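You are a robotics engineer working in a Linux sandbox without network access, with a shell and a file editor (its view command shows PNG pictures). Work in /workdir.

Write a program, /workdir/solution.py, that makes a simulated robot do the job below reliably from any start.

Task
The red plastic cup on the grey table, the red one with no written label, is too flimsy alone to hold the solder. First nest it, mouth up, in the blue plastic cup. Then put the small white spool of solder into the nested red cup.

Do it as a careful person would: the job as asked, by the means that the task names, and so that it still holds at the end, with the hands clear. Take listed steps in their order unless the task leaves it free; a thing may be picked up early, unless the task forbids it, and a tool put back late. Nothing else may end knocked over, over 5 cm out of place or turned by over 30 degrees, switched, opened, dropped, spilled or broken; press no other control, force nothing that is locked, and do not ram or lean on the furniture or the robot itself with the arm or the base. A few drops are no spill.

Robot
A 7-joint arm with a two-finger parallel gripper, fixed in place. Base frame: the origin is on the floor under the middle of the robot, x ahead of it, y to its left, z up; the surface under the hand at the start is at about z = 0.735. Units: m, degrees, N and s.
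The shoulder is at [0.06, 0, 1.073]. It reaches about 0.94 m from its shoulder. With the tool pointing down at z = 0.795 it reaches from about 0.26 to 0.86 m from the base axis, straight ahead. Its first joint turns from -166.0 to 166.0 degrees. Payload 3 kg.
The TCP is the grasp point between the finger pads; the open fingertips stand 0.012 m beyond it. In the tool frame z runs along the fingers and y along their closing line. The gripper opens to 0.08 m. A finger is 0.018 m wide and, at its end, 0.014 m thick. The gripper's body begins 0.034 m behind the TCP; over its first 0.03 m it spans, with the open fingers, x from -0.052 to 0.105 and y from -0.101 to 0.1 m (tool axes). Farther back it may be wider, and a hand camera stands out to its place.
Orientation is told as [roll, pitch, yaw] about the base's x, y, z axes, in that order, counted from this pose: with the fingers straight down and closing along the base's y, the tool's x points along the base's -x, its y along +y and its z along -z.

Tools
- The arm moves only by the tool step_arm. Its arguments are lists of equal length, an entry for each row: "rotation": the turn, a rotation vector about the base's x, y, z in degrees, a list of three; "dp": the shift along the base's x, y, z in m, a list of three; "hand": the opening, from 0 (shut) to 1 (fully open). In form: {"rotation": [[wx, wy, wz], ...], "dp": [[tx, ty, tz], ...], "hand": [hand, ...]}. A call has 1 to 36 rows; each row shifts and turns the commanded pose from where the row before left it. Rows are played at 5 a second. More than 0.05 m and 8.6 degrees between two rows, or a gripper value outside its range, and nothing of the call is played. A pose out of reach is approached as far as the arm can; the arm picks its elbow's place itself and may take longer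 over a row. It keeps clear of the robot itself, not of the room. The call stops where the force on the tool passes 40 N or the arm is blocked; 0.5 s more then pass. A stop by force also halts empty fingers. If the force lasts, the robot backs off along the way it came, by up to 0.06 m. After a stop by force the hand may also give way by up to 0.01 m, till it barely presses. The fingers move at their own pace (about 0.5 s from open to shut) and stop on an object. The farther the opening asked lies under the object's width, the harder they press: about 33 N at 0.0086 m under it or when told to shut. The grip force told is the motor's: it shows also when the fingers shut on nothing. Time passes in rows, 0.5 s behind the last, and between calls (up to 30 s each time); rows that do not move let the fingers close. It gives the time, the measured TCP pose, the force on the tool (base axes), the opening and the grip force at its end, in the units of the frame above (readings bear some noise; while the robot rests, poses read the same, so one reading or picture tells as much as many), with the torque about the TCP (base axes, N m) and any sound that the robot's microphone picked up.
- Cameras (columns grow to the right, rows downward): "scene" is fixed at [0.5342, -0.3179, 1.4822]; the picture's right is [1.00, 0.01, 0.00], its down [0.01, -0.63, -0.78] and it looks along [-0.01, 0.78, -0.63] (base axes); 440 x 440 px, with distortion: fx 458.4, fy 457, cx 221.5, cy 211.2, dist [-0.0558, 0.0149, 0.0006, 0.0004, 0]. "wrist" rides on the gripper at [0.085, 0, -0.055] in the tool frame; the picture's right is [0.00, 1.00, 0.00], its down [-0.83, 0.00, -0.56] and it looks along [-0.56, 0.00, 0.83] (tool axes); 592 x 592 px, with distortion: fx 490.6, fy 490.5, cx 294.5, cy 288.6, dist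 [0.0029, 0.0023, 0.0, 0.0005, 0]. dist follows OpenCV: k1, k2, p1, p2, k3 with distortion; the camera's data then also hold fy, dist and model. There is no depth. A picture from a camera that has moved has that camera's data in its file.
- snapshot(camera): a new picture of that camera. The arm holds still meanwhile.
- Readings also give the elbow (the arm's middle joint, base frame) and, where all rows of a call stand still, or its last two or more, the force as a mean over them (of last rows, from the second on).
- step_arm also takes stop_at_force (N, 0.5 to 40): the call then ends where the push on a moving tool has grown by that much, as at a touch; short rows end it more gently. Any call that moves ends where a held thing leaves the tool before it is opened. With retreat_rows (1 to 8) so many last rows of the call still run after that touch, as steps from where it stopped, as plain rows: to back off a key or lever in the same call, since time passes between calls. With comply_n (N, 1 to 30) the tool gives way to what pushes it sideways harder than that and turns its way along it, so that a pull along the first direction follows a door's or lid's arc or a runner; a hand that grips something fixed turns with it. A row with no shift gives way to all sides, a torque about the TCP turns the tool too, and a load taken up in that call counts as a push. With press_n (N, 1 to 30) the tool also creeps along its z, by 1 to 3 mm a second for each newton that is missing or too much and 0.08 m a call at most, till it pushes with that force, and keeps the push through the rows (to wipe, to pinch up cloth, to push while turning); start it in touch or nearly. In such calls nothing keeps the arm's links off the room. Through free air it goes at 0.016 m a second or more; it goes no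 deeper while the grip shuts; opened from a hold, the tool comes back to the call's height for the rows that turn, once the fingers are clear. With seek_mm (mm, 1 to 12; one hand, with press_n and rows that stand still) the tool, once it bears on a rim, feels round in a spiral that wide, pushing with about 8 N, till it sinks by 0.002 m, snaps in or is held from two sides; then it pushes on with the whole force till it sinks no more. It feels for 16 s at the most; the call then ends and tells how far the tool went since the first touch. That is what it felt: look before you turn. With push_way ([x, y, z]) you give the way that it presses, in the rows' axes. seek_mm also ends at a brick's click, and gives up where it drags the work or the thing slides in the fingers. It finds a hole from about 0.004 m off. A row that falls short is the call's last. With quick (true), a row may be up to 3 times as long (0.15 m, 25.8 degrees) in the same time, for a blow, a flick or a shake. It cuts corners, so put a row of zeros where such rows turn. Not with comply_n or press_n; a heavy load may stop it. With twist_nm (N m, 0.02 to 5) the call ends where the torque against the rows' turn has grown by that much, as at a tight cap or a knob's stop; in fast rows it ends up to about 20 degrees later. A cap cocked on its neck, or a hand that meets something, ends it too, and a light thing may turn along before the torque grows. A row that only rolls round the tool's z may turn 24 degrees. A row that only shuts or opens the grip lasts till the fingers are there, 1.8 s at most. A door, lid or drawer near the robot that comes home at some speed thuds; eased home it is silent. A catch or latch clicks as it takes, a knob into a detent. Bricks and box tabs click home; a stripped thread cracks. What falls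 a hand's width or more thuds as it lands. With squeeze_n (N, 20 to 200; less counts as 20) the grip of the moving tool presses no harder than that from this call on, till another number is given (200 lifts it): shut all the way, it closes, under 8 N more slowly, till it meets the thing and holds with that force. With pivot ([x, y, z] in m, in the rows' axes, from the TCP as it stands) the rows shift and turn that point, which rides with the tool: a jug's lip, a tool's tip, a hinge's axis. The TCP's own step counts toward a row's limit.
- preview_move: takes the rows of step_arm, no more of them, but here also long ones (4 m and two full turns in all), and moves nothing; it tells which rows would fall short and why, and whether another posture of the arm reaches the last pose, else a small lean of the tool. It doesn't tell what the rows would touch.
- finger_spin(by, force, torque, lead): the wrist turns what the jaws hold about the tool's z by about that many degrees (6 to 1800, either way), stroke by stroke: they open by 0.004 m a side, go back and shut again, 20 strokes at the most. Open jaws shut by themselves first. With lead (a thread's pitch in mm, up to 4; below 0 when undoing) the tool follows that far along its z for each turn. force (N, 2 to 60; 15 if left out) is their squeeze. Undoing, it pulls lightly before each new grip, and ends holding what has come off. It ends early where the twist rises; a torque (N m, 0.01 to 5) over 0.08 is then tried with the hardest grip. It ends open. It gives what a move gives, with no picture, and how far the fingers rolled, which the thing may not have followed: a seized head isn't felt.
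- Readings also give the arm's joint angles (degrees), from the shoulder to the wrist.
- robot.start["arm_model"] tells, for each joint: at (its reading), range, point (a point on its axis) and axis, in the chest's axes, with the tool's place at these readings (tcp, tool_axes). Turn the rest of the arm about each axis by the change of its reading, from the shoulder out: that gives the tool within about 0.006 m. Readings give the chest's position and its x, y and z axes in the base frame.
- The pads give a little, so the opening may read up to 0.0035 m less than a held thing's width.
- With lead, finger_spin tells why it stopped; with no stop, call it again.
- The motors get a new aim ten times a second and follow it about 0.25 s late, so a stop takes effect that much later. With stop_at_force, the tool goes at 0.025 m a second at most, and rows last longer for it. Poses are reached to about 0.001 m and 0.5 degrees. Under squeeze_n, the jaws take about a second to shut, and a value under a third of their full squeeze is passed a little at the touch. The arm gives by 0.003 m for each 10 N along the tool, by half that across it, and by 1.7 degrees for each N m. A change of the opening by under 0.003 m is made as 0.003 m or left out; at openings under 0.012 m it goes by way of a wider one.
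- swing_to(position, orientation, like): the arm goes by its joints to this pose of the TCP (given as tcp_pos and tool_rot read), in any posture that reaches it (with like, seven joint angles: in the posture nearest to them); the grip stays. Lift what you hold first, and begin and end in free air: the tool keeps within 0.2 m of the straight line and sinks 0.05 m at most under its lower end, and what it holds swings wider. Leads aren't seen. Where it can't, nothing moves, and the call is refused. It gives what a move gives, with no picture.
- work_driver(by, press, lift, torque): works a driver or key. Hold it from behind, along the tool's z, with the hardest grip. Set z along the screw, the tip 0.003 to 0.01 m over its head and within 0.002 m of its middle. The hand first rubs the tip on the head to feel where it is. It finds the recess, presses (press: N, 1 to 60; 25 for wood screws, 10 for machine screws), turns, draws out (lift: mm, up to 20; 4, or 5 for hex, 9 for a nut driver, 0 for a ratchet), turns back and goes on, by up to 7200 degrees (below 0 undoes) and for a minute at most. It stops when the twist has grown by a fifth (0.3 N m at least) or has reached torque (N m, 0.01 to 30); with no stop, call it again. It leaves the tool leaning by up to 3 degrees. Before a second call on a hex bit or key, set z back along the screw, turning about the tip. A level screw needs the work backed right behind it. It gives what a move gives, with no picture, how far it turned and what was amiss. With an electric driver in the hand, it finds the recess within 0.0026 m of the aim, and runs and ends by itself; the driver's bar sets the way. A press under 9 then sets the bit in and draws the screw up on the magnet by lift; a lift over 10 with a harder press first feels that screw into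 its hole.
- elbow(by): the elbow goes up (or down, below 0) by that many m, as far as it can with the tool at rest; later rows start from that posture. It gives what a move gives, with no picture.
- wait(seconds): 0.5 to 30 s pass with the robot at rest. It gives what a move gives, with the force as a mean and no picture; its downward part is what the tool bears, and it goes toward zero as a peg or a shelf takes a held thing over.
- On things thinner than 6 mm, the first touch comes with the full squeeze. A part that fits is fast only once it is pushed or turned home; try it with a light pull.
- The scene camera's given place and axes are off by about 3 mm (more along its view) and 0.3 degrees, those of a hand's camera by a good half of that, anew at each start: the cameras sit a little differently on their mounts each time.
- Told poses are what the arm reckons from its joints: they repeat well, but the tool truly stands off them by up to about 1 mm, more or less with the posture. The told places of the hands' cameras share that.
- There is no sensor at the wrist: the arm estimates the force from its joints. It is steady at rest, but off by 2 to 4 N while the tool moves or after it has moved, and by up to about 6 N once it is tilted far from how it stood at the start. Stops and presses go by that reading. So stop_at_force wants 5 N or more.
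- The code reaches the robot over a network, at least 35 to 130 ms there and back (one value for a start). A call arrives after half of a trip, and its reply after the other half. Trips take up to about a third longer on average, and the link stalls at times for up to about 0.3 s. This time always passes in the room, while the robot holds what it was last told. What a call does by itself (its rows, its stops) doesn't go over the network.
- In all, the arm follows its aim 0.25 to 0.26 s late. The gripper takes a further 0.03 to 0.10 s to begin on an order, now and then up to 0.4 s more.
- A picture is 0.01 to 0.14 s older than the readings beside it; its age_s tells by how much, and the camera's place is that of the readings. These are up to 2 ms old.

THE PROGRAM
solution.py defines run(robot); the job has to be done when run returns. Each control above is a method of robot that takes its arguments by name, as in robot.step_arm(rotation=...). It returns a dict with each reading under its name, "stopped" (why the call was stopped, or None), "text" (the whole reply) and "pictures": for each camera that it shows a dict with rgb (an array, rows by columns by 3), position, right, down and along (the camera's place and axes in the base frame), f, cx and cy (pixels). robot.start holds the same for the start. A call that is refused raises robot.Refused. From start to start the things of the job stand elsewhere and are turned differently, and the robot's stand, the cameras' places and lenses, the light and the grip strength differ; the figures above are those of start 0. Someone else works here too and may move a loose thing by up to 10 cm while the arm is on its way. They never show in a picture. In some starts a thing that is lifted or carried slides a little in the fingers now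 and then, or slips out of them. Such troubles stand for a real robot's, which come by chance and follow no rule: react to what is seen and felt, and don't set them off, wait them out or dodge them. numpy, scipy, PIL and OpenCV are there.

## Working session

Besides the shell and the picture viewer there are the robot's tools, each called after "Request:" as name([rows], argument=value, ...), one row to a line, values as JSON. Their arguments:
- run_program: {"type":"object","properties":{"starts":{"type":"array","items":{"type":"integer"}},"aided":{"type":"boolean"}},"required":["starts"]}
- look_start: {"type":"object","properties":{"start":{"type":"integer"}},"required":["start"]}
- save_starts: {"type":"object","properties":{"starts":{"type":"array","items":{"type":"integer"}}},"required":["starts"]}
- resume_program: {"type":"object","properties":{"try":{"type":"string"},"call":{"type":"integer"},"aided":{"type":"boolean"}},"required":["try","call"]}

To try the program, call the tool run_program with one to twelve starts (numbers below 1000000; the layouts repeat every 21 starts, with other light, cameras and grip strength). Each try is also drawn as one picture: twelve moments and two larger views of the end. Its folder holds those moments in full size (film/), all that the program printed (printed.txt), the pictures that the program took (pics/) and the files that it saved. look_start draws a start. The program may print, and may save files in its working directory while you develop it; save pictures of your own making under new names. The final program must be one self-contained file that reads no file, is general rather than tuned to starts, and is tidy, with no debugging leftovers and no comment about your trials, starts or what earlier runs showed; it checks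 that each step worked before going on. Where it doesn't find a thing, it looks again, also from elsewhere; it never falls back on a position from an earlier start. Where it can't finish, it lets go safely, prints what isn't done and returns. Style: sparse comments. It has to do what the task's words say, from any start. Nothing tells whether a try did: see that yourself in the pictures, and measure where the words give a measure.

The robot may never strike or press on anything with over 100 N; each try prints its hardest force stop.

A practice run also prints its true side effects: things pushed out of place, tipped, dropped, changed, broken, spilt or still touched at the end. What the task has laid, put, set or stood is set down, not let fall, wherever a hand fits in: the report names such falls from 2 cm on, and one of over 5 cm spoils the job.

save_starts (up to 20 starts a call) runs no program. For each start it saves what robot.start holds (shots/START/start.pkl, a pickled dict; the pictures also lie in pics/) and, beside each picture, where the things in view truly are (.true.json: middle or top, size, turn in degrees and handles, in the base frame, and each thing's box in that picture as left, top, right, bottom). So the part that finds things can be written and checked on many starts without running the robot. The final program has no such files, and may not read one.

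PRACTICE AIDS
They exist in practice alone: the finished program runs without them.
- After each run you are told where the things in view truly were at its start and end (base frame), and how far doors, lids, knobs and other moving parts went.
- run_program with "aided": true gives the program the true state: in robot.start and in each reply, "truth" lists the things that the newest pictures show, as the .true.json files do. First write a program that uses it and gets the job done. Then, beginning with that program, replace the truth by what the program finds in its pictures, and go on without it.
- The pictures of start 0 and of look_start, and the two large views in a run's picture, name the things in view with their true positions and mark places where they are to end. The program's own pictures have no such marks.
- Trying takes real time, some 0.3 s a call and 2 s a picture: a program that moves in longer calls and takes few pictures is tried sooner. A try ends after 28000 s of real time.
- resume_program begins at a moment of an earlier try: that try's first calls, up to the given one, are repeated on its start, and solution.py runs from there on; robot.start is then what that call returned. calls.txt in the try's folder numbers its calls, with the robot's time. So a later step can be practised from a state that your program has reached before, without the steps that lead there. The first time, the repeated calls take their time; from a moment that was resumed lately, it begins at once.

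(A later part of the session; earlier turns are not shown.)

```bash
cd /workdir && ls && cat src/a_head.py src/b_view.py src/c_find.py
```

```text
dev
ov.py
pics
runs
shots
solution.py
src
start0
"""Nest the unlabelled red cup in the blue cup, then put the solder spool into it."""
from collections import namedtuple

import cv2
import numpy as np
from scipy.ndimage import gaussian_filter1d, maximum_filter
from scipy.optimize import least_squares, minimize
from scipy.spatial.transform import Rotation

TABLE = 0.735
CUP_HEIGHT, RIM_R, WALL_R, FOOT_R = 0.12, 0.0485, 0.0455, 0.029
WALL_SLOPE = 8.0
RIM_Z = TABLE + CUP_HEIGHT - 0.002
NEST_RISE = 0.027
SPOOL_R, SPOOL_HEIGHT = 0.029, 0.031
SPOOL_Z = TABLE + SPOOL_HEIGHT - 0.0015
CABINET_Z = TABLE + 0.328
TOPS = {"red": RIM_Z, "blue": RIM_Z, "nest": RIM_Z + NEST_RISE, "spool": SPOOL_Z}
NAMES = {"red": "the red cup", "blue": "the blue cup", "nest": "the nested cup",
         "spool": "the spool"}

MAX_OPENING, CUP_OPENING = 0.08, 0.034
PAD_AHEAD = 0.0035  # from the TCP to the middle of the pads
GRIP_WIDTHS = {"red": (-0.001, 0.012), "spool": (0.025, 0.062)}
CARRY_Z = 1.0
ROOM, LEAST_ROOM = 0.03, 0.006  # wanted and least gap between the robot and other things
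YAWS = np.arange(-200.0, 340.0, 5.0)
UP = np.array([0.0, 0.0, 1.0])


class Trouble(Exception):
    """A step could not be done."""


def heading(degrees):
    a = np.radians(degrees)
    return np.stack([np.cos(a), np.sin(a), np.zeros_like(a)], -1)


def wrap(degrees):
    return (degrees + 180.0) % 360.0 - 180.0


def at_height(point, z):
    return np.array([point[0], point[1], z])


def apart(a, b):
    return float(np.hypot(a[0] - b[0], a[1] - b[1]))


def grid(xs, ys, zs):
    return np.stack(np.meshgrid(xs, ys, zs, indexing="ij"), -1).reshape(-1, 3)


def tool_axes(pose):
    """Axes, as columns, of poses given as x, y, z, roll, pitch, yaw."""
    turn = Rotation.from_euler("xyz", np.asarray(pose)[..., 3:], degrees=True)
    return turn.as_matrix() * [-1.0, 1.0, -1.0]


def to_base(pose, points):
    return pose[:3] + points @ tool_axes(pose).T


def to_tool(pose, points):
    return (points - pose[:3]) @ tool_axes(pose)


def finger_corners(width):
    tip = grid([-0.011, 0.011], [width / 2, width / 2 + 0.016], [0.013])
    root = grid([-0.012, 0.012], [width / 2, width / 2 + 0.030], [-0.034])
    finger = np.vstack([tip, root])
    return [finger, finger * [1, -1, 1]]


class View:
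    """A picture with its camera; `covers` are convex bodies that hide part of it."""

    def __init__(self, picture, covers=()):
        self.rgb = picture["rgb"].astype(np.float32)
        self.white = self.rgb.min(2)
        self.eye = np.array(picture["position"], float)
        self.axes = np.array([picture[k] for k in ("right", "down", "along")], float)
        self.focal = np.array([picture["f"], picture.get("fy", picture["f"])])
        self.middle = np.array([picture["cx"], picture["cy"]])
        self.dist = np.array(picture.get("dist", np.zeros(5)), float)
        self.free = np.ones(self.white.shape, np.float32)
        for body in covers:
            self.free[self.outline(body) > 0] = 0
        self.free = cv2.erode(self.free, np.ones((9, 9), np.uint8))

    def project(self, points):
        local = (points - self.eye) @ self.axes.T
        x, y = np.moveaxis(local[..., :2] / np.maximum(local[..., 2:], 1e-3), -1, 0)
        k1, k2, p1, p2, k3 = self.dist
        r2 = np.minimum(x * x + y * y, 1.0)
        gain = 1 + r2 * (k1 + r2 * (k2 + r2 * k3))
        near = r2 < 1.0
        u = x * gain + near * (2 * p1 * x * y + p2 * (r2 + 2 * x * x))
        v = y * gain + near * (2 * p2 * x * y + p1 * (r2 + 2 * y * y))
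        return np.clip(np.stack([u, v], -1) * self.focal + self.middle, -2e4, 2e4)

    def on_plane(self, pixel, z):
        matrix = np.eye(3)
        matrix[[0, 1], [0, 1]], matrix[:2, 2] = self.focal, self.middle
        x, y = cv2.undistortPoints(np.array([[pixel]], float), matrix, self.dist)[0, 0]
        ray = np.array([x, y, 1.0]) @ self.axes
        return self.eye + ray * (z - self.eye[2]) / min(ray[2], -1e-3)

    def outline(self, body):
        mask = np.zeros(self.white.shape, np.uint8)
        hull = cv2.convexHull(np.round(self.project(body) * 8).astype(np.int32))
        return cv2.fillConvexPoly(mask, hull, 1, shift=3)

    def sample(self, image, points):
        """The image's values at a 2-D array of points, and which of them are in sight."""
        pixels = self.project(points).astype(np.float32)
        seen = cv2.remap(self.free, pixels, None, cv2.INTER_LINEAR) > 0.99
        return cv2.remap(image, pixels, None, cv2.INTER_LINEAR), seen

    def pixel_size(self, point):
        return np.linalg.norm(point - self.eye) / self.focal[0]


def is_colour(rgb, colour):
    r, g, b = np.moveaxis(rgb, -1, 0)
    if colour == "red":
        return (r > 1.45 * g + 8) & (r > 1.2 * b + 8)
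    if colour == "blue":
        return (b > 1.5 * r + 6) & (b > 1.25 * g + 4)
    if colour == "yellow":
        return (np.minimum(r, g) > 1.6 * b + 25) & (g > 0.75 * r) & (r > 0.8 * g)
    return rgb.max(-1) < 1.4 * rgb.min(-1) + 8


Ring = namedtuple("Ring", "centre true_centre support coverage")


def ring_guesses(view, centre, span, radius, count):
    """Places on the level of `centre` where a bright disc of this radius may lie."""
    step, rays = 0.002, 40
    pad = int(radius / step) + 5
    ticks = np.arange(-int(span / step) - pad, int(span / step) + pad + 1) * step
    points = centre + grid(ticks, ticks, [0.0]).reshape(len(ticks), len(ticks), 3)
    white, seen = view.sample(view.white, points)
    bright = cv2.dilate(white * seen, np.ones((3, 3), np.uint8))
    size = len(ticks) - 2 * pad
    total, number = np.zeros((2, size, size), np.float32)

    def shifted(offset):
        i, j = pad + np.round(offset[:2] / step).astype(int)
        return np.s_[i:i + size, j:j + size]

    for way in heading(np.arange(rays) * 360.0 / rays):
        a, b = shifted(way * (radius - 0.002)), shifted(way * (radius + 0.006))
        both = seen[a] & seen[b]
        total += both * np.clip((bright[a] - white[b]) / (bright[a] + white[b] + 20), -0.1, 0.2)
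        number += both
    score = cv2.GaussianBlur(total / np.maximum(number, 0.5 * rays), (0, 0), 0.7)
    peaks = np.argwhere((score == maximum_filter(score, 7)) & (score > 0.05))
    peaks = sorted(peaks, key=lambda p: -score[tuple(p)])[:count]
    return [points[i + pad, j + pad] for i, j in peaks]


def fit_ring(view, centre, radius):
    """Fit a level circle to the outer edge of a bright disc. Its size gives its true height."""
    ways = heading(np.arange(0.0, 360.0, 4.0))
    pixel = view.pixel_size(centre)
    centre, size = centre.copy(), radius
    for window in (0.006, 0.004, 0.002):
        offsets = np.linspace(-1, 1, 41) * (window + 3 * pixel)
        pitch = offsets[1] - offsets[0]
        white, seen = view.sample(view.white, centre + ways[:, None] * (size + offsets)[:, None])
        seen = seen.all(1)
        blur = max(0.8 * pixel, 0.0003) / pitch
        fall = -gaussian_filter1d(white, blur, axis=1, order=1, mode="nearest")
        best = fall.argmax(1)
        contrast = 2.5 * blur * fall.max(1) / (white.max(1) + 20)
        use = seen & (contrast > 0.06) & (best > 0) & (best < len(offsets) - 1)
        if use.sum() < 18:
            return None
        edge = (centre + ways * (size + offsets[best])[:, None])[use, :2]
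        slack = max(0.7 * pixel, 0.0007)
        fit = least_squares(lambda c: np.hypot(*(edge - c[:2]).T) - c[2], [*centre[:2], size],
                            loss="cauchy", f_scale=slack / 2, x_scale=0.001)
        centre[:2], size = fit.x[:2], fit.x[2]
        if not 0.7 < size / radius < 1.4:
            return None
    true_centre = view.eye + (centre - view.eye) * radius / size
    return Ring(centre, true_centre, (abs(fit.fun) < slack).sum() / seen.sum(), seen.mean())


def find_rings(view, centre, span, radius, count=8):
    rings = []
    for guess in ring_guesses(view, centre, span, radius, count) + [centre]:
        ring = fit_ring(view, guess, radius)
        if ring and ring.support > 0.6 and ring.coverage > 0.3:
            if all(apart(ring.centre, other.centre) > 0.004 for other in rings):
                rings.append(ring)
    return rings


class Cabinet:
    """The drive cabinet, in a frame that has the emergency stop at its origin."""
    TOP = np.array([[-0.034, -0.062], [0.152, -0.062], [0.152, 0.299], [-0.034, 0.299]])
    BOXES = np.array([[[-0.036, -0.064, 0.0], [0.17, 0.313, CABINET_Z + 0.003]],
                      [[-0.03, -0.078, 0.0], [0.018, -0.06, TABLE + 0.137]]])  # body, buttons

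    def __init__(self, x, y, yaw):
        self.origin = np.array([x, y, 0.0])
        self.axes = np.array([heading(yaw), heading(yaw + 90.0), UP])

    def distance(self, points):
        local = (points - self.origin) @ self.axes.T
        button = local - [0.0, 0.0, CABINET_Z + 0.02]
        gap = np.linalg.norm(button, axis=-1) - 0.04
        for low, high in self.BOXES:
            out = np.maximum(low - local, local - high)
            box = np.linalg.norm(np.maximum(out, 0), axis=-1) + np.minimum(out.max(-1), 0)
            gap = np.minimum(gap, box)
        return gap

    def hides(self, eye, point):
        return self.distance(np.linspace(eye, point, 120)).min() < -0.012

    def edge_score(self, views, gap):
        """Contrast across the edges of the top face, over all views."""
        ends = np.roll(self.TOP, -1, 0)
        along = (ends - self.TOP) / np.linalg.norm(ends - self.TOP, axis=1, keepdims=True)
        line = np.linspace(self.TOP, ends, 24)[1:-1]
        across = gap * along[:, ::-1] * [1, -1]
        local = np.stack([line - across, line + across]).reshape(2, -1, 2)
        points = self.origin + local @ self.axes[:2] + CABINET_Z * UP
        total, number = 0.0, 0
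        for view in views:
            rgb, seen = view.sample(view.rgb, points)
            contrast = abs(rgb[0] - rgb[1]).max(-1) / (rgb.max((0, 2)) + 30)
            plain = is_colour(rgb[0], "grey") & (rgb[0].min(-1) > 60)
            both = seen.all(0)
            total += np.where(plain, np.minimum(contrast, 0.25), -0.05)[both].sum()
            number += both.sum()
        return total / (number + 60)


def post_distance(points, centre, radius, top):
    side = np.linalg.norm(points[..., :2] - centre[:2], axis=-1) - radius
    above = points[..., 2] - top
    inside = np.minimum(np.maximum(side, above), 0)
    return np.hypot(np.maximum(side, 0), np.maximum(above, 0)) + inside


def blobs(mask, least):
    count, labels, stats, _ = cv2.connectedComponentsWithStats(mask.astype(np.uint8))
    return [labels == i for i in range(1, count) if stats[i, cv2.CC_STAT_AREA] >= least]


def stop_buttons(view):
    """Centres of yellow collars with a red cap, taken to lie on the cabinet's top."""
    red = is_colour(view.rgb, "red")
    for blob in blobs(is_colour(view.rgb, "yellow") & (view.free > 0), 60):
        border = cv2.dilate(blob.astype(np.uint8), np.ones((7, 7), np.uint8)) > 0
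        if (border & red).sum() < 20:
            continue
        hull = cv2.convexHull(np.argwhere(blob)[:, ::-1].astype(np.float32))[:, 0]
        flat = np.array([view.on_plane(pixel, CABINET_Z)[:2] for pixel in hull], np.float32)
        centre, radius = cv2.minEnclosingCircle(flat * 1000)
        if 22 < radius < 38:
            yield np.array(centre) / 1000


def find_cabinet(views):
    best, best_score = None, 0.1
    for button in [b for view in views for b in stop_buttons(view)]:
        yaw = max(np.arange(0.0, 360.0, 2.0),
                  key=lambda a: Cabinet(*button, a).edge_score(views, 0.012))
        guess = np.array([*button, yaw])
        for gap in (0.01, 0.005):
            fit = minimize(lambda v: -Cabinet(*v).edge_score(views, gap), guess,
                           method="Nelder-Mead", options={
                               "initial_simplex": guess + np.eye(4, 3) * [0.004, 0.004, 1.5],
                               "maxfev": 80})
            guess = fit.x
        if -fit.fun > best_score:
            best, best_score = Cabinet(*guess), -fit.fun
    return best
```

```bash
cd /workdir && cat src/d_things.py src/e_arm.py
```

```text
def cylinder(top, axis, height, top_r, foot_r):
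    """Points on both ends of a cone that hangs down its axis from `top`."""
    ways = Rotation.align_vectors([axis], [UP])[0].apply(heading(np.arange(0.0, 360.0, 15.0)))
    return np.vstack([top + ways * top_r, top - axis * height + ways * foot_r])


def disc(centre, radii):
    return centre + heading(np.arange(0.0, 360.0, 10.0))[:, None] * np.array(radii)[:, None]


def wall_share(view, rim, colour):
    """How much of a cup's visible outer wall has this colour; None if too little shows."""
    depth = np.linspace(0.015, 0.11, 14)[:, None]
    points = disc(rim, WALL_R - depth[:, 0] * np.tan(np.radians(WALL_SLOPE))) - depth * UP
    ray = view.eye - points
    crossing = points + ray * depth / ray[..., 2:]
    beside_rim = np.linalg.norm(crossing - rim, axis=-1) > RIM_R + 0.002 + view.pixel_size(rim)
    outward = (points - rim) * [1, 1, 0]
    facing = (outward * ray).sum(-1) / np.linalg.norm(outward, axis=-1) > 0.18 * ray[..., 2]
    rgb, seen = view.sample(view.rgb, points)
    use = seen & beside_rim & facing
    return is_colour(rgb[use], colour).mean() if use.sum() >= 20 else None


def on_grey_table(view, point):
    rgb, seen = view.sample(view.rgb, disc(at_height(point, TABLE), [0.05, 0.07, 0.09]))
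    rgb = rgb[seen]
    rgb = rgb[~(is_colour(rgb, "blue") | is_colour(rgb, "red") & (rgb[:, 0] > 2 * rgb[:, 1]))]
    return len(rgb) < 10 or is_colour(rgb, "grey").mean() > 0.55


def looks_like_spool(view, top):
    rgb, seen = view.sample(view.rgb, disc(top, [0.002, 0.004, 0.014, 0.02, 0.025, 0.05]))
    if seen[:, 2:5].mean() < 0.4 or not seen[:, :2].any():
        return False
    bore, face, around = (rgb[:, part][seen[:, part]] for part in np.split(np.arange(6), [2, 5]))
    level = np.median(face.min(-1))
    return (is_colour(face, "grey").mean() > 0.8 and np.percentile(face.min(-1), 15) > 0.7 * level
            and np.percentile(bore.min(-1), 30) < 0.75 * level
            and np.median(around.min(-1)) < 0.8 * level)


def tape_bearing(view, rim):
    """The direction of the dark tape that breaks the red cup's white rim, if it is in sight."""
    angles = np.arange(0.0, 360.0, 2.0)
    radii = np.linspace(RIM_R - 0.0025, RIM_R - 0.0005, 5)
    white, seen = view.sample(view.white, rim + heading(angles)[:, None] * radii[:, None])
    seen = seen.all(1)
    level = gaussian_filter1d(np.where(seen, white.mean(1), np.nan), 1.5, mode="wrap")
    if np.isnan(level).all() or np.nanmin(level) > 0.7 * np.nanmedian(level):
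        return None
    return angles[np.nanargmin(level)]


def cup_is_filled(view, rim):
    """An empty cup is smoothly shaded inside; a thing in it shows sharp edges."""
    smooth = cv2.GaussianBlur(view.white, (0, 0), 1.5)
    slope = np.hypot(*np.gradient(smooth))
    mouth = view.outline(disc(rim, [RIM_R - 0.01])[:, 0]) * view.free > 0
    return mouth.sum() > 2000 and np.percentile(slope[mouth], 98) > 0.06 * np.median(smooth[mouth])


def held_cup(view, pose, rim, axis):
    """Refit the rim's centre and the axis (tool frame) of the pinched cup to its red wall."""
    gain = np.where(is_colour(view.rgb, "red"), 1.0, -1.0) * view.free

    def placed(change):
        turn = Rotation.from_rotvec([change[0], change[1], 0.0], degrees=True)
        return turn.apply(rim) + change[2] * 0.001 * UP, turn.apply(axis)

    def wall(change):
        centre, way = placed(change)
        body = to_base(pose, cylinder(centre, way, CUP_HEIGHT - 0.002, WALL_R, FOOT_R))
        mouth = to_base(pose, cylinder(centre, way, 0.003, RIM_R, RIM_R))
        return gain[view.outline(body) > view.outline(mouth)]

    guess = np.array(max(([0.0, a, 0.0] for a in range(-48, 49, 6)), key=lambda c: wall(c).sum()))
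    best = minimize(lambda c: -wall(c).sum(), guess, method="Nelder-Mead", options={
        "initial_simplex": guess + 3 * np.eye(4, 3), "maxfev": 90}).x
    pixels = wall(best)
    if len(pixels) < 4000 or pixels.mean() < 0.5:
        return None
    return placed(np.where(abs(best) > [5.0, 3.0, 6.0], best, 0.0))


def box_points(low, high, pitch=0.025):
    ticks = [np.linspace(a, b, int(np.ceil((b - a) / pitch)) + 1) for a, b in zip(low, high)]
    points = grid(*ticks)
    return points[(np.isclose(points, low) | np.isclose(points, high)).any(1)]


HAND = np.vstack([box_points([-0.052, -0.102, -0.125], [0.036, 0.102, -0.034]),
                  box_points([0.036, -0.035, -0.115], [0.112, 0.035, -0.034])])


class Arm:
    """Kinematics of the arm, and its body as points and spheres."""

    def __init__(self, start):
        model = start["arm_model"]
        origin, chest = np.array(start["chest position"]), np.array(start["chest axes"])
        self.rest, self.limits = np.array(model["at"]), np.array(model["range"])
        self.axes = np.array(model["axis"]) @ chest
        self.axes /= np.linalg.norm(self.axes, axis=1, keepdims=True)
        self.points = origin + np.array(model["point"]) @ chest
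        self.tcp = origin + np.array(model["tcp"]) @ chest
        self.tool = (np.array(model["tool_axes"]) @ chest).T
        self.shoulder = self.points[0]

    def azimuth(self, point):
        way = np.asarray(point)[..., :2] - self.shoulder[:2]
        return np.degrees(np.arctan2(way[..., 1], way[..., 0]))

    def polar(self, azimuth, radius, z):
        return at_height(self.shoulder + radius * heading(azimuth), z)

    def forward(self, joints):
        turn, shift = np.tile(np.eye(3), (len(joints), 1, 1)), np.zeros((len(joints), 3))
        axes, points = [], []
        for axis, point, angle in zip(self.axes, self.points, (joints - self.rest).T):
            axes.append(turn @ axis)
            points.append(turn @ point + shift)
            turn = turn @ Rotation.from_rotvec(np.outer(angle, axis), degrees=True).as_matrix()
            shift = points[-1] - turn @ point
        return turn @ self.tcp + shift, turn @ self.tool, np.stack(axes, 1), np.stack(points, 1)

    def solve(self, poses, swivel=0.0):
        """Joint angles with the third joint at `swivel`, and whether they reach each pose."""
        azimuth, goal = self.azimuth(poses), tool_axes(poses)
        joints = np.tile([0.0, 15.0, swivel, 100.0, 0.0, 65.0, 0.0], (len(poses), 1))
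        joints[:, 0], joints[:, 6] = azimuth - swivel, azimuth - poses[:, 5]
        moving = [0, 1, 3, 4, 5, 6]
        for _ in range(14):
            tcp, tool, axes, points = self.forward(joints)
            turn = Rotation.from_matrix(goal @ tool.transpose(0, 2, 1)).as_rotvec()
            error = np.hstack([poses[:, :3] - tcp, 0.3 * turn])
            rates = np.dstack([np.cross(axes, tcp[:, None] - points), 0.3 * axes])[:, moving]
            normal = rates @ rates.transpose(0, 2, 1) + 1e-4 * np.eye(6)
            step = np.degrees(np.linalg.solve(normal, rates @ error[..., None])[..., 0])
            joints[:, moving] += step / np.maximum(abs(step).max(1, keepdims=True) / 25, 1)
        inside = (joints > self.limits[:, 0] + 6) & (joints < self.limits[:, 1] - 6)
        return joints, inside.all(1) & (abs(error).max(1) < 0.001) & (joints[:, 3] > 36)

    def clearance(self, poses, carried, distance, swivels=(0.0,)):
        """The least gap to the obstacles at each pose; -1 where the pose is out of reach."""
        turn = tool_axes(poses).transpose(0, 2, 1)
        hand = poses[:, None, :3] + HAND @ turn
        gap = np.minimum(distance(hand).min(1), hand[..., 2].min(1) - TABLE)
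        gap = np.minimum(gap, distance(poses[:, None, :3] + carried @ turn).min(1))
        for swivel in swivels:
            joints, reached = self.solve(poses, swivel)
            _, _, axes, points = self.forward(joints)
            elbow, wrist, flange = points[:, 3], points[:, 5], points[:, 6]
            forearm, sideways, down = axes[:, 4], axes[:, 5], axes[:, 6]
            spheres = [(flange - s * down, 0.052) for s in (0.0, 0.04, 0.08, 0.12, 0.15)]
            spheres += [(wrist, 0.06), (elbow + 0.06 * axes[:, 3], 0.07),
                        (elbow - 0.06 * axes[:, 3], 0.07)]
            spheres += [(wrist + 0.082 * sideways - s * forearm, r)
                        for s, r in ((0.0, 0.058), (0.06, 0.045), (0.12, 0.04), (0.18, 0.04))]
            spheres += [(wrist - s * forearm, 0.062) for s in (0.18, 0.24, 0.3)]
            centres, radii = zip(*spheres)
            body = (distance(np.stack(centres, 1)) - radii).min(1)
            gap = np.where(reached, np.minimum(gap, body), -1.0)
        return gap


def between(a, b, step, turn):
    """Evenly spaced poses from a (left out) to b."""
    count = max(np.linalg.norm(b[:3] - a[:3]) / step, np.linalg.norm(b[3:] - a[3:]) / turn, 1)
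    return np.linspace(a, b, int(np.ceil(count)) + 1)[1:]


def raised(pose, z):
    pose = np.array(pose)
    pose[..., 2] = z
    return pose
```

```bash
cd /workdir && cat src/f_hand.py src/g_job.py
```

```text
Load = namedtuple("Load", "kind top axis origin")  # top and axis in the tool frame


class Mover:
    """Moves the arm around what is known to stand on the table."""

    def __init__(self, robot):
        self.robot, self.reading, self.arm = robot, robot.start, Arm(robot.start)
        self.opening = min(robot.start["width"], MAX_OPENING)
        self.cabinet, self.load, self.places = None, None, {}

    @property
    def joints(self):
        return np.array(self.reading["joint angles"])

    @property
    def pose(self):
        """The measured pose, its yaw counted through the turns of the last joint."""
        pose = np.array([*self.reading["tcp_pos"], *self.reading["tool_rot"]], float)
        rough = self.arm.azimuth(pose) - self.joints[6]
        pose[5] = rough + wrap(pose[5] - rough)
        return pose

    def load_body(self, grow=0.0):
        height, top_r, foot_r = {"red": (CUP_HEIGHT, RIM_R, FOOT_R),
                                 "spool": (SPOOL_HEIGHT, SPOOL_R, SPOOL_R)}[self.load.kind]
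        return cylinder(self.load.top, self.load.axis, height + grow, top_r + grow, foot_r + grow)

    def gaps(self, poses, swivels, ignore=None):
        def distance(points):
            gap = self.cabinet.distance(points) if self.cabinet else np.ones(points.shape[:-1])
            for kind, top in self.places.items():
                if kind != ignore:
                    radius = SPOOL_R if kind == "spool" else RIM_R + 0.003
                    gap = np.minimum(gap, post_distance(points, top, radius, top[2] + 0.003))
            return gap

        carried = finger_corners(max(self.opening, self.reading["width"]))
        carried += [self.load_body()] if self.load else []
        return self.arm.clearance(poses, np.vstack(carried), distance, swivels)

    def descent_gaps(self, poses, swivel, ignore):
        """The least gap on the way straight down to each pose."""
        levels = np.linspace(poses, raised(poses, CARRY_Z), 5).reshape(-1, 6)
        return self.gaps(levels, (swivel - 5.0, swivel + 5.0), ignore).reshape(5, -1).min(0)

    def choose(self, poses, cost, ignore):
        """The pose and arm posture that leave room enough at the least cost."""
        twist = poses[:, 5] - self.arm.azimuth(poses)
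        cost = cost + 2e-5 * abs(poses[:, 5] - self.pose[5]) + 2e-5 * abs(twist - 20)
        usable = np.flatnonzero((twist > -105) & (twist < 195) & np.isfinite(cost))
        choices = []
        for swivel in (0.0, 15.0, -15.0):
            gaps = self.descent_gaps(poses[usable], swivel, ignore)
            merit = np.minimum(gaps, ROOM) - cost[usable] - 1e-4 * abs(swivel)
            best = np.argmax(np.where(gaps > LEAST_ROOM, merit, -1))
            if gaps[best] > LEAST_ROOM:
                choices.append((merit[best], usable[best], swivel))
            if gaps[best] > ROOM:
                break
        if not choices:
            raise Trouble(f"there is no room for the hand at {NAMES[ignore]}")
        return max(choices)[1:]

    def move(self, waypoints, step=0.03, **guard):
        """Follow straight lines through the waypoints; tell whether the last was reached."""
        poses = [self.pose]
        for waypoint in waypoints:
            poses += list(between(poses[-1], waypoint, step, 7.0))
        poses = np.array(poses)
        turns = Rotation.from_euler("xyz", poses[:, 3:], degrees=True)
        rotations = (turns[1:] * turns[:-1].inv()).as_rotvec(degrees=True).tolist()
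        shifts = np.diff(poses[:, :3], axis=0).tolist()
        for i in range(0, len(shifts), 36):
            rows = slice(i, i + 36)
            self.reading = self.robot.step_arm(
                rotation=rotations[rows], dp=shifts[rows],
                hand=[self.opening / MAX_OPENING] * len(shifts[rows]), **guard)
            if self.reading["stopped"]:
                return False
        return np.linalg.norm(self.pose[:3] - poses[-1, :3]) < 0.006

    def go(self, *waypoints):
        arrived = self.move(waypoints, 0.022 if self.load else 0.035)
        self.check_grip()
        if not arrived:
            raise Trouble(f"the arm fell short ({self.reading['stopped']})")

    def rise(self):
        if self.pose[2] < CARRY_Z - 0.005:
            self.go(raised(self.pose, CARRY_Z))

    def routes(self, start, goal):
        yield [goal]
        top = max(start[2], goal[2])
        for z in (top, max(top, 1.15), max(top, 1.25)):
            yield [raised(start, z), raised(goal, z), goal]
            for pull in (0.06, 0.14, 0.25):
                vias = [raised(start, z), raised(goal, z)]
                for via in vias:
                    radius = max(apart(via, self.arm.shoulder) - pull, 0.36)
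                    via[:3] = self.arm.polar(self.arm.azimuth(via), radius, z)
                yield [vias[1], goal]
                yield [vias[0], goal]
                yield [*vias, goal]

    def travel(self, goal):
        """Go to a pose in the open by the first route that keeps clear of everything."""
        self.rise()
        start, tried = self.pose, []
        for route in self.routes(start, goal):
            legs = [between(a, b, 0.015, 6.0) for a, b in zip([start] + route, route)]
            gaps = self.gaps(np.vstack([start, *legs]), (-22.0, 22.0))
            tried.append((gaps[1:].min(), route))
            if gaps[1:].min() > min(ROOM, gaps[0], gaps[-1]) - 0.004 and gaps[1:].min() > 0:
                return self.go(*route)
        gap, route = max(tried, key=lambda entry: entry[0])
        if gap < LEAST_ROOM:
            raise Trouble("there is no free way for the arm")
        self.go(*route)

    def swing(self, pose, swivel):
        """Take up a pose in the open with a given posture; tell whether that was possible."""
        like = self.arm.solve(pose[None], swivel)[0][0]
        try:
            self.reading = self.robot.swing_to(
                position=pose[:3].tolist(), orientation=wrap(pose[3:]).tolist(), like=like.tolist())
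        except self.robot.Refused:
            return False
        self.check_grip()
        return not self.reading["stopped"]

    def make_room(self, goal, swivel, ignore):
        """Before a descent, move the elbow if the arm would come close to something."""
        def gap(angle):
            return self.descent_gaps(goal[None], angle, ignore)[0]

        if gap(self.joints[2]) < min(gap(swivel), ROOM) - 0.003:
            self.swing(self.pose, swivel)
        if gap(self.joints[2]) < LEAST_ROOM / 2:
            raise Trouble(f"the arm would touch something at {NAMES[ignore]}")

    def set_fingers(self, opening, **squeeze):
        self.opening = opening
        still = [[0.0, 0.0, 0.0]] * 3
        for _ in range(3):
            self.reading = self.robot.step_arm(
                rotation=still, dp=still, hand=[opening / MAX_OPENING] * 3, **squeeze)
            if (self.reading["width"] > opening - 0.004 if opening
                    else self.reading["grip_force"] > 15):
                return

    def check_grip(self):
        if self.load is None:
            return
        low, high = GRIP_WIDTHS[self.load.kind]
        if self.reading["grip_force"] < 5 or not low < self.reading["width"] < high:
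            self.lose_load()

    def lose_load(self):
        kind, top = self.load.kind, to_base(self.pose, self.load.top)
        self.places[kind], self.load = at_height(top, TOPS[kind]), None
        raise Trouble(f"{NAMES[kind]} is not in the fingers")


class Job(Mover):
    def __init__(self, robot):
        super().__init__(robot)
        self.tape = None

    def view(self, camera="wrist"):
        picture = self.robot.snapshot(camera=camera)["pictures"][camera]
        covers = [to_base(self.pose, c) for c in finger_corners(self.reading["width"])]
        if self.load and camera == "wrist":
            self.refit_load(View(picture, covers))
        if self.load:
            covers.append(to_base(self.pose, self.load_body(0.003)))
        return View(picture, covers)

    def refit_load(self, view):
        """Follow the held thing as it slides in the fingers."""
        pose, load = self.pose, self.load
        if load.kind == "red":
            fit = held_cup(view, pose, load.top, load.axis)
            if fit is None:
                self.lose_load()
            self.load = load._replace(top=fit[0], axis=fit[1])
        else:
            rings = find_rings(view, to_base(pose, load.top), 0.015, SPOOL_R, 1)
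            top = to_tool(pose, rings[0].true_centre) if rings else load.top
            if 0.003 < np.linalg.norm(top - load.top) < 0.02:
                self.load = load._replace(top=top)

    def sightings(self, view, kind, centre, span):
        """Yield (merit, top) for what may be this thing; merit 0 if its colour is not in sight."""
        for ring in find_rings(view, centre, span, SPOOL_R if kind == "spool" else RIM_R, 12):
            reach = np.linalg.norm(ring.centre - view.eye)
            top = ring.true_centre if reach < 0.36 else ring.centre
            if (abs(ring.true_centre[2] - centre[2]) > 0.007 + 0.045 * reach
                    or apart(top, self.arm.shoulder) > 0.87 or not on_grey_table(view, top)
                    or self.cabinet and self.cabinet.hides(view.eye, top)):
                continue
            if kind == "spool":
                share = float(looks_like_spool(view, top))
            else:
                share = wall_share(view, at_height(top, RIM_Z), "red" if kind == "red" else "blue")
            if share is None or share > 0.6:
                yield (share or 0.0) * ring.support, top

    def locate(self, view, kind, centre=None, span=0.14):
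        """Update a thing's place from a view; tell whether it was seen."""
        last = self.places.get(kind)
        others = [top for name, top in self.places.items() if name != kind]
        found = [(merit, top) for merit, top
                 in self.sightings(view, kind, last if centre is None else centre, span)
                 if merit or last is not None and apart(top, last) < 0.12
                 and all(apart(top, other) > 0.05 for other in others)]
        if not found:
            return False
        top = max(found, key=lambda entry: entry[0])[1]
        self.places[kind] = top if kind == "nest" else at_height(top, TOPS[kind])
        if kind == "red":
            bearing = tape_bearing(view, top)
            self.tape = self.tape if bearing is None else bearing
        return True

    def locate_anywhere(self, view, kind):
        return self.locate(view, kind, view.on_plane(view.middle, TOPS[kind]), 0.6)

    def survey(self, kinds, azimuth, views=()):
        """Look over the table from high up, ever farther to the sides, till all is found."""
        views, missing, tilt = list(views), set(kinds), self.pose[3:5] * bool(self.load)
        here = self.arm.azimuth(self.pose)
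        self.travel(np.array([*self.arm.polar(here, 0.42, 1.27), *tilt, here]))
        for offset in (0, -25, 25, -50, 50, -75, 75, -100, 100, -12, 12, -37, 37):
            bearing = np.clip(azimuth + offset, -150.0, 150.0)
            if not any(self.swing(np.array([*self.arm.polar(bearing, r, 1.38), *tilt, bearing]), 0.0)
                       for r in (0.36, 0.45)):
                continue
            views.append(self.view())
            if self.cabinet is None and len(views) > 2:
                self.cabinet = find_cabinet(views)
            missing -= {kind for kind in kinds if self.locate_anywhere(views[-1], kind)}
            if not missing and self.cabinet:
                return
        if missing:
            raise Trouble(" and ".join(NAMES[kind] for kind in sorted(missing)) + " could not be found")

    def find_all(self):
        scene = View(self.robot.start["pictures"]["scene"])
        azimuth = self.arm.azimuth(scene.on_plane(scene.middle, TABLE))
        self.survey(("red", "blue", "spool"), azimuth, [scene])

    def watch(self, kind):
        """Look at a thing, and again till it rests if it has moved. Give the last view, or None."""
        tolerance = 0.004
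        for _ in range(12):
            before, view = self.places[kind], self.view()
            if not self.locate(view, kind):
                return None
            if apart(before, self.places[kind]) < tolerance:
                return view
            tolerance = 0.001
            self.reading = self.robot.wait(seconds=0.5)
        raise Trouble(f"{NAMES[kind]} does not come to rest")

    def search(self, kind):
        """Find a thing again that is not where it was."""
        before = self.places[kind]
        if not self.locate_anywhere(self.view("scene"), kind) or apart(before, self.places[kind]) < 0.015:
            self.survey((kind,), self.arm.azimuth(before))

    def home_in(self, kind, options, hover):
        """Bring the hand `hover` above the best of the optional poses at a thing; give that pose."""
        def holds(planned):
            if not self.watch(kind):
                self.rise()
                self.search(kind)
                return None
            poses, cost = options()
            change = abs(poses[index] - planned)
            if np.isfinite(cost[index]) and change[:3].max() < 0.008 and change[3:].max() < 4:
                return poses[index]

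        for _ in range(8):
            poses, cost = options()
            index, swivel = self.choose(poses, cost, kind)
            self.travel(raised(poses[index], CARRY_Z))
            goal = holds(poses[index])
            if goal is None:
                continue
            self.make_room(goal, swivel, kind)
            self.go(raised(goal, goal[2] + hover))
            goal = holds(goal)
            if goal is not None:
                if apart(goal, self.pose) > 0.002:
                    self.go(raised(goal, self.pose[2]))
                return goal
        raise Trouble(f"the hand could not be lined up with {NAMES[kind]}")

    def cup_grasps(self):
        """Pinches on the rim, the fingers leaning with the wall and clear of the tape."""
        yaw, side = grid(YAWS, [1.0, -1.0], [0.0]).T[:2]
        outward = yaw + 90.0 * side
        tcp = self.places["red"] + WALL_R * heading(outward) - 0.009 * UP
        cost = np.zeros(len(yaw))
        if self.tape is not None:
            cost[abs(wrap(outward - self.tape)) < 40] = np.inf
        return np.column_stack([tcp, -WALL_SLOPE * side, 0 * yaw, yaw]), cost

    def spool_grasps(self):
        """Grips on the winding, with the pads between the flanges."""
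        yaw, pitch = grid(YAWS, [0.0, -10.0, 10.0, -17.0], [0.0]).T[:2]
        poses = np.column_stack([np.zeros((len(yaw), 4)), pitch, yaw])
        middle = at_height(self.places["spool"], TABLE + SPOOL_HEIGHT / 2 + 0.001)
        poses[:, :3] = middle - PAD_AHEAD * tool_axes(poses)[:, :, 2]
        return poses, 4e-4 * abs(pitch)

    def placings(self, top):
        """Poses that hold the load upright with its top at this place."""
        x, y, z = self.load.axis * [-1, 1, -1]
        poses = np.zeros((len(YAWS), 6))
        poses[:, 3:5], poses[:, 5] = np.degrees([np.arctan2(y, z), -np.arcsin(x)]), YAWS
        poses[:, :3] = top - tool_axes(poses) @ self.load.top
        return poses, np.zeros(len(YAWS))

    def take(self, kind, options, opening, squeeze):
        self.set_fingers(opening)
        grasp = self.home_in(kind, options, 0.055)
        if not self.move([grasp], 0.005, stop_at_force=10):
            raise Trouble(f"the fingers met something at {NAMES[kind]}")
        self.set_fingers(0.0, squeeze_n=squeeze)
        pose, top = self.pose, self.places.pop(kind)
        self.load = Load(kind, to_tool(pose, top), UP @ tool_axes(pose), pose)
        self.check_grip()
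        self.rise()
        self.view()

    def release(self, opening):
        self.load = None
        self.set_fingers(opening)
        if self.reading["width"] < opening - 0.008:
            raise Trouble("the fingers do not open")
        self.move([raised(self.pose, self.pose[2] + 0.03)], 0.008)
        self.rise()

    def nest_cup(self):
        if self.load is None:
            self.take("red", self.cup_grasps, CUP_OPENING, 30)
        seat = self.home_in(
            "blue", lambda: self.placings(at_height(self.places["blue"], TOPS["nest"])), 0.112)
        self.move([raised(seat, seat[2] - 0.008)], 0.005, stop_at_force=6)
        self.check_grip()
        if self.pose[2] > seat[2] + 0.008:
            raise Trouble("the red cup did not go all the way into the blue cup")
        self.move([raised(self.pose, max(self.pose[2] + 0.002, seat[2] + 0.001))])
        self.places["red"] = at_height(self.places["blue"], TOPS["nest"])
        self.release(CUP_OPENING)

    def drop_poses(self):
        """The open fingers do not fit into the mouth, so their tips stay just above the rim."""
        poses, cost = self.placings(self.places["nest"])
        tips = np.vstack(finger_corners(MAX_OPENING)) @ tool_axes(poses[0]).T
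        rim = max(self.places["nest"][2], TOPS["nest"])
        return raised(poses, rim + 0.005 - tips[:, 2].min()), cost

    def fill_cup(self):
        if self.load is None:
            self.take("spool", self.spool_grasps, MAX_OPENING, 40)
        goal = self.home_in("nest", self.drop_poses, 0.028)
        if not self.move([goal], 0.005, stop_at_force=8):
            self.check_grip()
            raise Trouble("the spool met the rim")
        self.check_grip()
        self.release(0.066)

    def inspect(self, kind):
        """Look into a cup from straight above; give the view, or None if it is not there."""
        for _ in range(3):
            aim = self.places[kind]
            poses = np.array([[aim[0], aim[1], CARRY_Z, 0.0, 0.0, yaw] for yaw in YAWS])
            self.travel(poses[self.choose(poses, np.zeros(len(poses)), kind)[0]])
            view = self.watch(kind)
            if view is None or apart(aim, self.places[kind]) < 0.015:
                return view

    def is_nested(self):
        """A rim must stand over the blue wall at the height of a fully nested cup."""
        apart_places = dict(self.places)
        self.places.pop("red", None)
        self.places["nest"] = at_height(self.places.pop("blue"), TOPS["nest"])
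        for _ in range(2):
            if self.inspect("nest") and abs(self.places["nest"][2] - TOPS["nest"]) < 0.01:
                return True
        self.places = apart_places
        return False

    def is_filled(self):
        view = self.inspect("nest")
        if view is None:
            self.search("nest")
            view = self.inspect("nest")
        if view and cup_is_filled(view, self.places["nest"]):
            return True
        if "spool" not in self.places:
            self.survey(("spool",), self.arm.azimuth(self.places["nest"]))
        return False

    def back_off(self):
        if self.load is None and self.opening == 0:
            self.set_fingers(min(self.reading["width"] + 0.03, MAX_OPENING))
        self.move([raised(self.pose, max(self.pose[2], CARRY_Z))], 0.02)

    def insist(self, step, is_done):
        """Repeat a step till a look confirms it."""
        reason = "a look did not confirm it"
        for _ in range(5):
            try:
                step()
            except Trouble as trouble:
                reason = trouble
                self.back_off()
            if self.load is None and is_done():
                return
        raise Trouble(reason)

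    def let_go(self):
        """Set a held thing down where it was taken from, and clear the hand."""
        try:
            if self.load:
                origin = self.load.origin
                self.travel(raised(origin, CARRY_Z))
                self.move([origin], 0.005, stop_at_force=6)
                self.release(CUP_OPENING if self.load.kind == "red" else MAX_OPENING)
        except (Trouble, self.robot.Refused) as trouble:
            print(f"Setting it down failed: {trouble}.")
        self.back_off()


def run(robot):
    job = Job(robot)
    left = ["nesting the red cup in the blue cup", "putting the spool into the nested cup"]
    try:
        job.find_all()
        job.insist(job.nest_cup, job.is_nested)
        left.pop(0)
        job.insist(job.fill_cup, job.is_filled)
    except (Trouble, robot.Refused) as trouble:
        job.let_go()
        print(f"Not done: {' and '.join(left)}, because {trouble}.")
    else:
        print("Done: the red cup is nested in the blue cup and holds the spool.")
```

```bash
cd /workdir && cat dev/build.sh dev/trace.py dev/summ.py dev/why.py dev/reg.py dev/data.py dev/snaps.py; ls runs 2>/dev/null | tail -20
```

```text
#!/bin/bash
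cd /workdir; cat src/*.py > solution.py
if [ "$1" = dev ]; then cat dev/trace.py >> solution.py; fi
python3 -c "import ast;ast.parse(open('solution.py').read())" && wc -l solution.py


# ---- development tracing (not part of the final file)
import time as _time, pickle as _pickle, traceback as _tb
_run = run
def run(robot):
    log = open("log.txt", "w", buffering=1)
    depth = [0]; count = [0]
    def fmt(x):
        if isinstance(x, np.ndarray): return str(np.round(x, 4).tolist()) if x.size <= 7 else "arr"
        if isinstance(x, (float, np.floating)): return "%.4g" % x
        if isinstance(x, (list, tuple)): return "(" + ",".join(fmt(v) for v in x) + ")"
        if isinstance(x, View): return "view"
        if callable(x): return "fn"
        return str(x)
    def wrapm(cls, name, extra):
        f = getattr(cls, name)
        def g(self, *a, **k):
            depth[0] += 1; r = "EXC"
            try:
                r = f(self, *a, **k); return r
            except Exception as e:
                r = "EXC " + repr(e); raise
            finally:
                depth[0] -= 1
                print("%5.1f" % self.reading["time_s"], " " * depth[0] + name, fmt(a), k or "", "->", fmt(r), extra(self, a), file=log)
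        setattr(cls, name, g)
    st = lambda s, a: "| %s F%s w%.4f g%.0f J3 %.0f %s" % (fmt(np.round(s.pose, 4)), s.reading["force"], s.reading["width"], s.reading["grip_force"], s.joints[2], s.reading["stopped"] or "")
    no = lambda s, a: ""
    for n in ("move", "swing", "set_fingers"): wrapm(Mover, n, st)
    wrapm(Mover, "choose", no); wrapm(Mover, "make_room", lambda s, a: "gap %.3f" % s.descent_gaps(a[0][None], s.joints[2], a[2])[0])
    wrapm(Job, "locate", lambda s, a: fmt(s.places.get(a[1])) + (" tape %s" % s.tape if a[1] == "red" else ""))
    wrapm(Job, "refit_load", lambda s, a: fmt(s.load[1:3]) if s.load else "")
    wrapm(Job, "survey", lambda s, a: fmt((s.cabinet.origin, s.cabinet.axes[0])) if s.cabinet else "")
    for n in ("search", "take", "release", "nest_cup", "fill_cup", "is_nested", "is_filled", "let_go", "back_off"): wrapm(Job, n, no)
    view = Job.view
    def v(self, camera="wrist"):
        class R:
            def __getattr__(s, n): return getattr(robot, n)
            def snapshot(s, camera):
                o = robot.snapshot(camera=camera)
                _pickle.dump(dict(o=o, last={k: x for k, x in self.reading.items() if k != "pictures"}, load=self.load and tuple(self.load), places=dict(self.places)), open("snap%02d.pkl" % count[0], "wb"))
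                print("      snap", count[0], camera, [(t["name"][:4], t["centre"], t.get("tilt")) for t in o.get("truth", []) if t["name"][:4] in ("tape", "blue", "sold")] or "", file=log); count[0] += 1
                return o
        self.robot = R()
        try: return view(self, camera)
        finally: self.robot = robot
    Job.view = v
    _run(robot)
    print("cpu %.1f" % _time.process_time(), file=log)
import sys,glob,re
for d in sorted(glob.glob('/workdir/runs/%s_*'%sys.argv[1]),key=lambda d:int(d.split('start')[1])):
    try: L=open(d+'/log.txt').read().splitlines()
    except Exception: print(d,'no log'); continue
    S=int(d.split('start')[1])
    exc=[re.sub(r'.*EXC ','',l)[:70] for l in L if 'EXC' in l]
    n=lambda w:sum((' '+w+' ') in l for l in L)
    gaps=[l.split('gap ')[-1] for l in L if 'make_room' in l]
    ws=[re.search(r' w(\S+)',l).group(1) for l in L if 'squeeze' in l]
    print(S,'L%d'%(S%21),'t',L[-2][:5],'snaps',n('snap'),'search',n('search'),'survey',n('survey'),'gaps',','.join(gaps),'w',','.join(ws),list(dict.fromkeys(exc)),open(d+'/printed.txt').read()[:4])
from data import *
def snapv(d,k):
    D=pickle.load(open(f'/workdir/runs/{d}/snap{k:02d}.pkl','rb')); cam,pic=list(D['o']['pictures'].items())[0]; l=D['last']; extra=[]
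    if D['load']:
        class M: load=Load(*D['load'])
        extra=[to_base(pose_of(l),Mover.load_body(M,.003))]
    return wview(pic,l,extra),D
if __name__=='__main__':
  d=sys.argv[1]
  for a in sys.argv[2:]:
    k,kind=a.split(':'); v,D=snapv(d,int(k)); c=D['places'][kind]; r=SPOOL_R if kind=='spool' else RIM_R
    print('snap',k,kind,c.round(3),D['last']['tcp_pos'])
    for g in ring_guesses(v,c,.14,r,12):
        ring=fit_ring(v,g,r)
        if ring is None: print('  guess',g.round(3),None); continue
        t=ring.true_centre
        print('  guess',g.round(3),t.round(4),'sup %.2f cov %.2f'%ring[2:],'grey',on_grey_table(v,t),'red',wall_share(v,at_height(t,RIM_Z),'red'),'blue',wall_share(v,at_height(t,RIM_Z),'blue'),'spool',looks_like_spool(v,t))
from why import *
import re,collections
st=collections.defaultdict(list); bad=[]
for d in sorted(sum([glob.glob('/workdir/runs/%s_*'%r) for r in sys.argv[1:]],[])):
    if not os.path.exists(d+'/log.txt'): continue
    k=None
    for l in open(d+'/log.txt'):
        m=re.match(r' *snap (\d+) (\w+)',l)
        if m: k=int(m.group(1)); cam=m.group(2)
        m=re.search(r'locate \(view,(\w+)\)  -> (\w+) (\[[^\]]*\])',l)
        if not m: continue
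        kind=m.group(1); v,D=snapv(os.path.basename(d),k); c=D['places'][kind]; r=SPOOL_R if kind=='spool' else RIM_R
        ref=np.array(eval(m.group(3)))
        gs=ring_guesses(v,c,.14,r,12); rank=[i for i,g in enumerate(gs) if apart(g,ref)<.01]
        class J(Job):
            def __init__(s): s.places=dict(D['places']); s.cabinet=None; s.tape=None; s.arm=type('A',(),dict(shoulder=np.array([.06,0,1.07])))
        j=J(); ok=j.locate(v,kind); rings=[g for g in find_rings(v,c,.14,r,12) if apart(g.centre,j.places[kind])<.01]
        if ok: st[kind].append((rank[0] if rank else 99,apart(j.places[kind],ref)*1e3,rings[0].support,rings[0].coverage,(rings[0].true_centre[2]-TOPS[kind])*1e3))
        if not ok or m.group(2)=='False' or not rank: bad.append((os.path.basename(d),k,kind,m.group(2),ok,rank))
for k,v in st.items():
    v=np.array(v); print(k,len(v),'rank max',v[:,0].max(),'diff max %.1f'%v[:,1].max(),'support min/5%%: %.2f %.2f'%(v[:,2].min(),np.percentile(v[:,2],5)),'cov min %.2f'%v[:,3].min(),'dz %.1f..%.1f'%(v[:,4].min(),v[:,4].max()))
for b in bad: print(b)
import pickle,glob,json,numpy as np,sys,os
sys.path.insert(0,'/workdir')
def load(parts=None):
    src=''.join(open(f).read() for f in sorted(glob.glob('/workdir/src/*.py')))
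    open('/workdir/dev/sol.py','w').write(src)
load()
sys.path.insert(0,'/workdir/dev')
from sol import *
def T(truth,n):
    r=[t for t in truth if t['name'].startswith(n)]
    return r[0] if r else None
def pose_of(l): return np.array(list(l['tcp_pos'])+list(l['tool_rot']),float)
def wview(pic,l,extra=()):
    return View(pic,[to_base(pose_of(l),c) for c in finger_corners(l['width'])]+list(extra))
def shot(S):
    s=pickle.load(open(f'/workdir/shots/{S}/start.pkl','rb'))
    tr=json.load(open(f'/workdir/shots/{S}/pics/000_scene.true.json'))['things']+json.load(open(f'/workdir/shots/{S}/pics/000_wrist.true.json'))['things']
    return s,tr
def snap(f):
    d=pickle.load(open(f,'rb')); cam,pic=list(d['o']['pictures'].items())[0]
    return (wview(pic,d['last']) if cam=='wrist' else View(pic)),d['o'].get('truth',[]),d['last'],pic
def layout(S):
    tr=[]
    for s in (S%21,S%21+21):
        if s<40: tr+=shot(s)[1]
    for d in glob.glob('/workdir/runs/009*'):
        if int(d.split('start')[1])%21==S%21:
            for f in sorted(glob.glob(d+'/snap*.pkl')): tr+=snap(f)[1]
    return tr
def cab_truth(S):
    e=T(layout(S),'emerg')
    if e is None: return None
    p=np.array(e['centre']); yaw=17. if p[1]>.35 else -28.
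    return p,yaw
import sys,pickle,cv2,numpy as np
d=sys.argv[1]; ks=[int(k) for k in sys.argv[2].split(',')]; sz=int(sys.argv[3]) if len(sys.argv)>3 else 400
ims=[]
for k in ks:
    o=pickle.load(open(f'/workdir/runs/{d}/snap{k:02d}.pkl','rb'))['o']; im=cv2.resize(list(o['pictures'].values())[0]['rgb'][...,::-1],(sz,sz),interpolation=cv2.INTER_AREA).copy()
    cv2.putText(im,str(k),(5,20),0,.7,(0,255,0),2); ims.append(im)
c=min(4,len(ims))
while len(ims)%c: ims.append(ims[0]*0)
cv2.imwrite('/workdir/pics/m.png',np.vstack([np.hstack(ims[i:i+c]) for i in range(0,len(ims),c)]))
009_start43
009_start44
009_start46
009_start48
009_start49
009_start53
009_start57
010_start7
011_start16
011_start7
012_start210
012_start211
012_start212
012_start213
012_start214
012_start215
012_start216
012_start218
012_start219
012_start220
```

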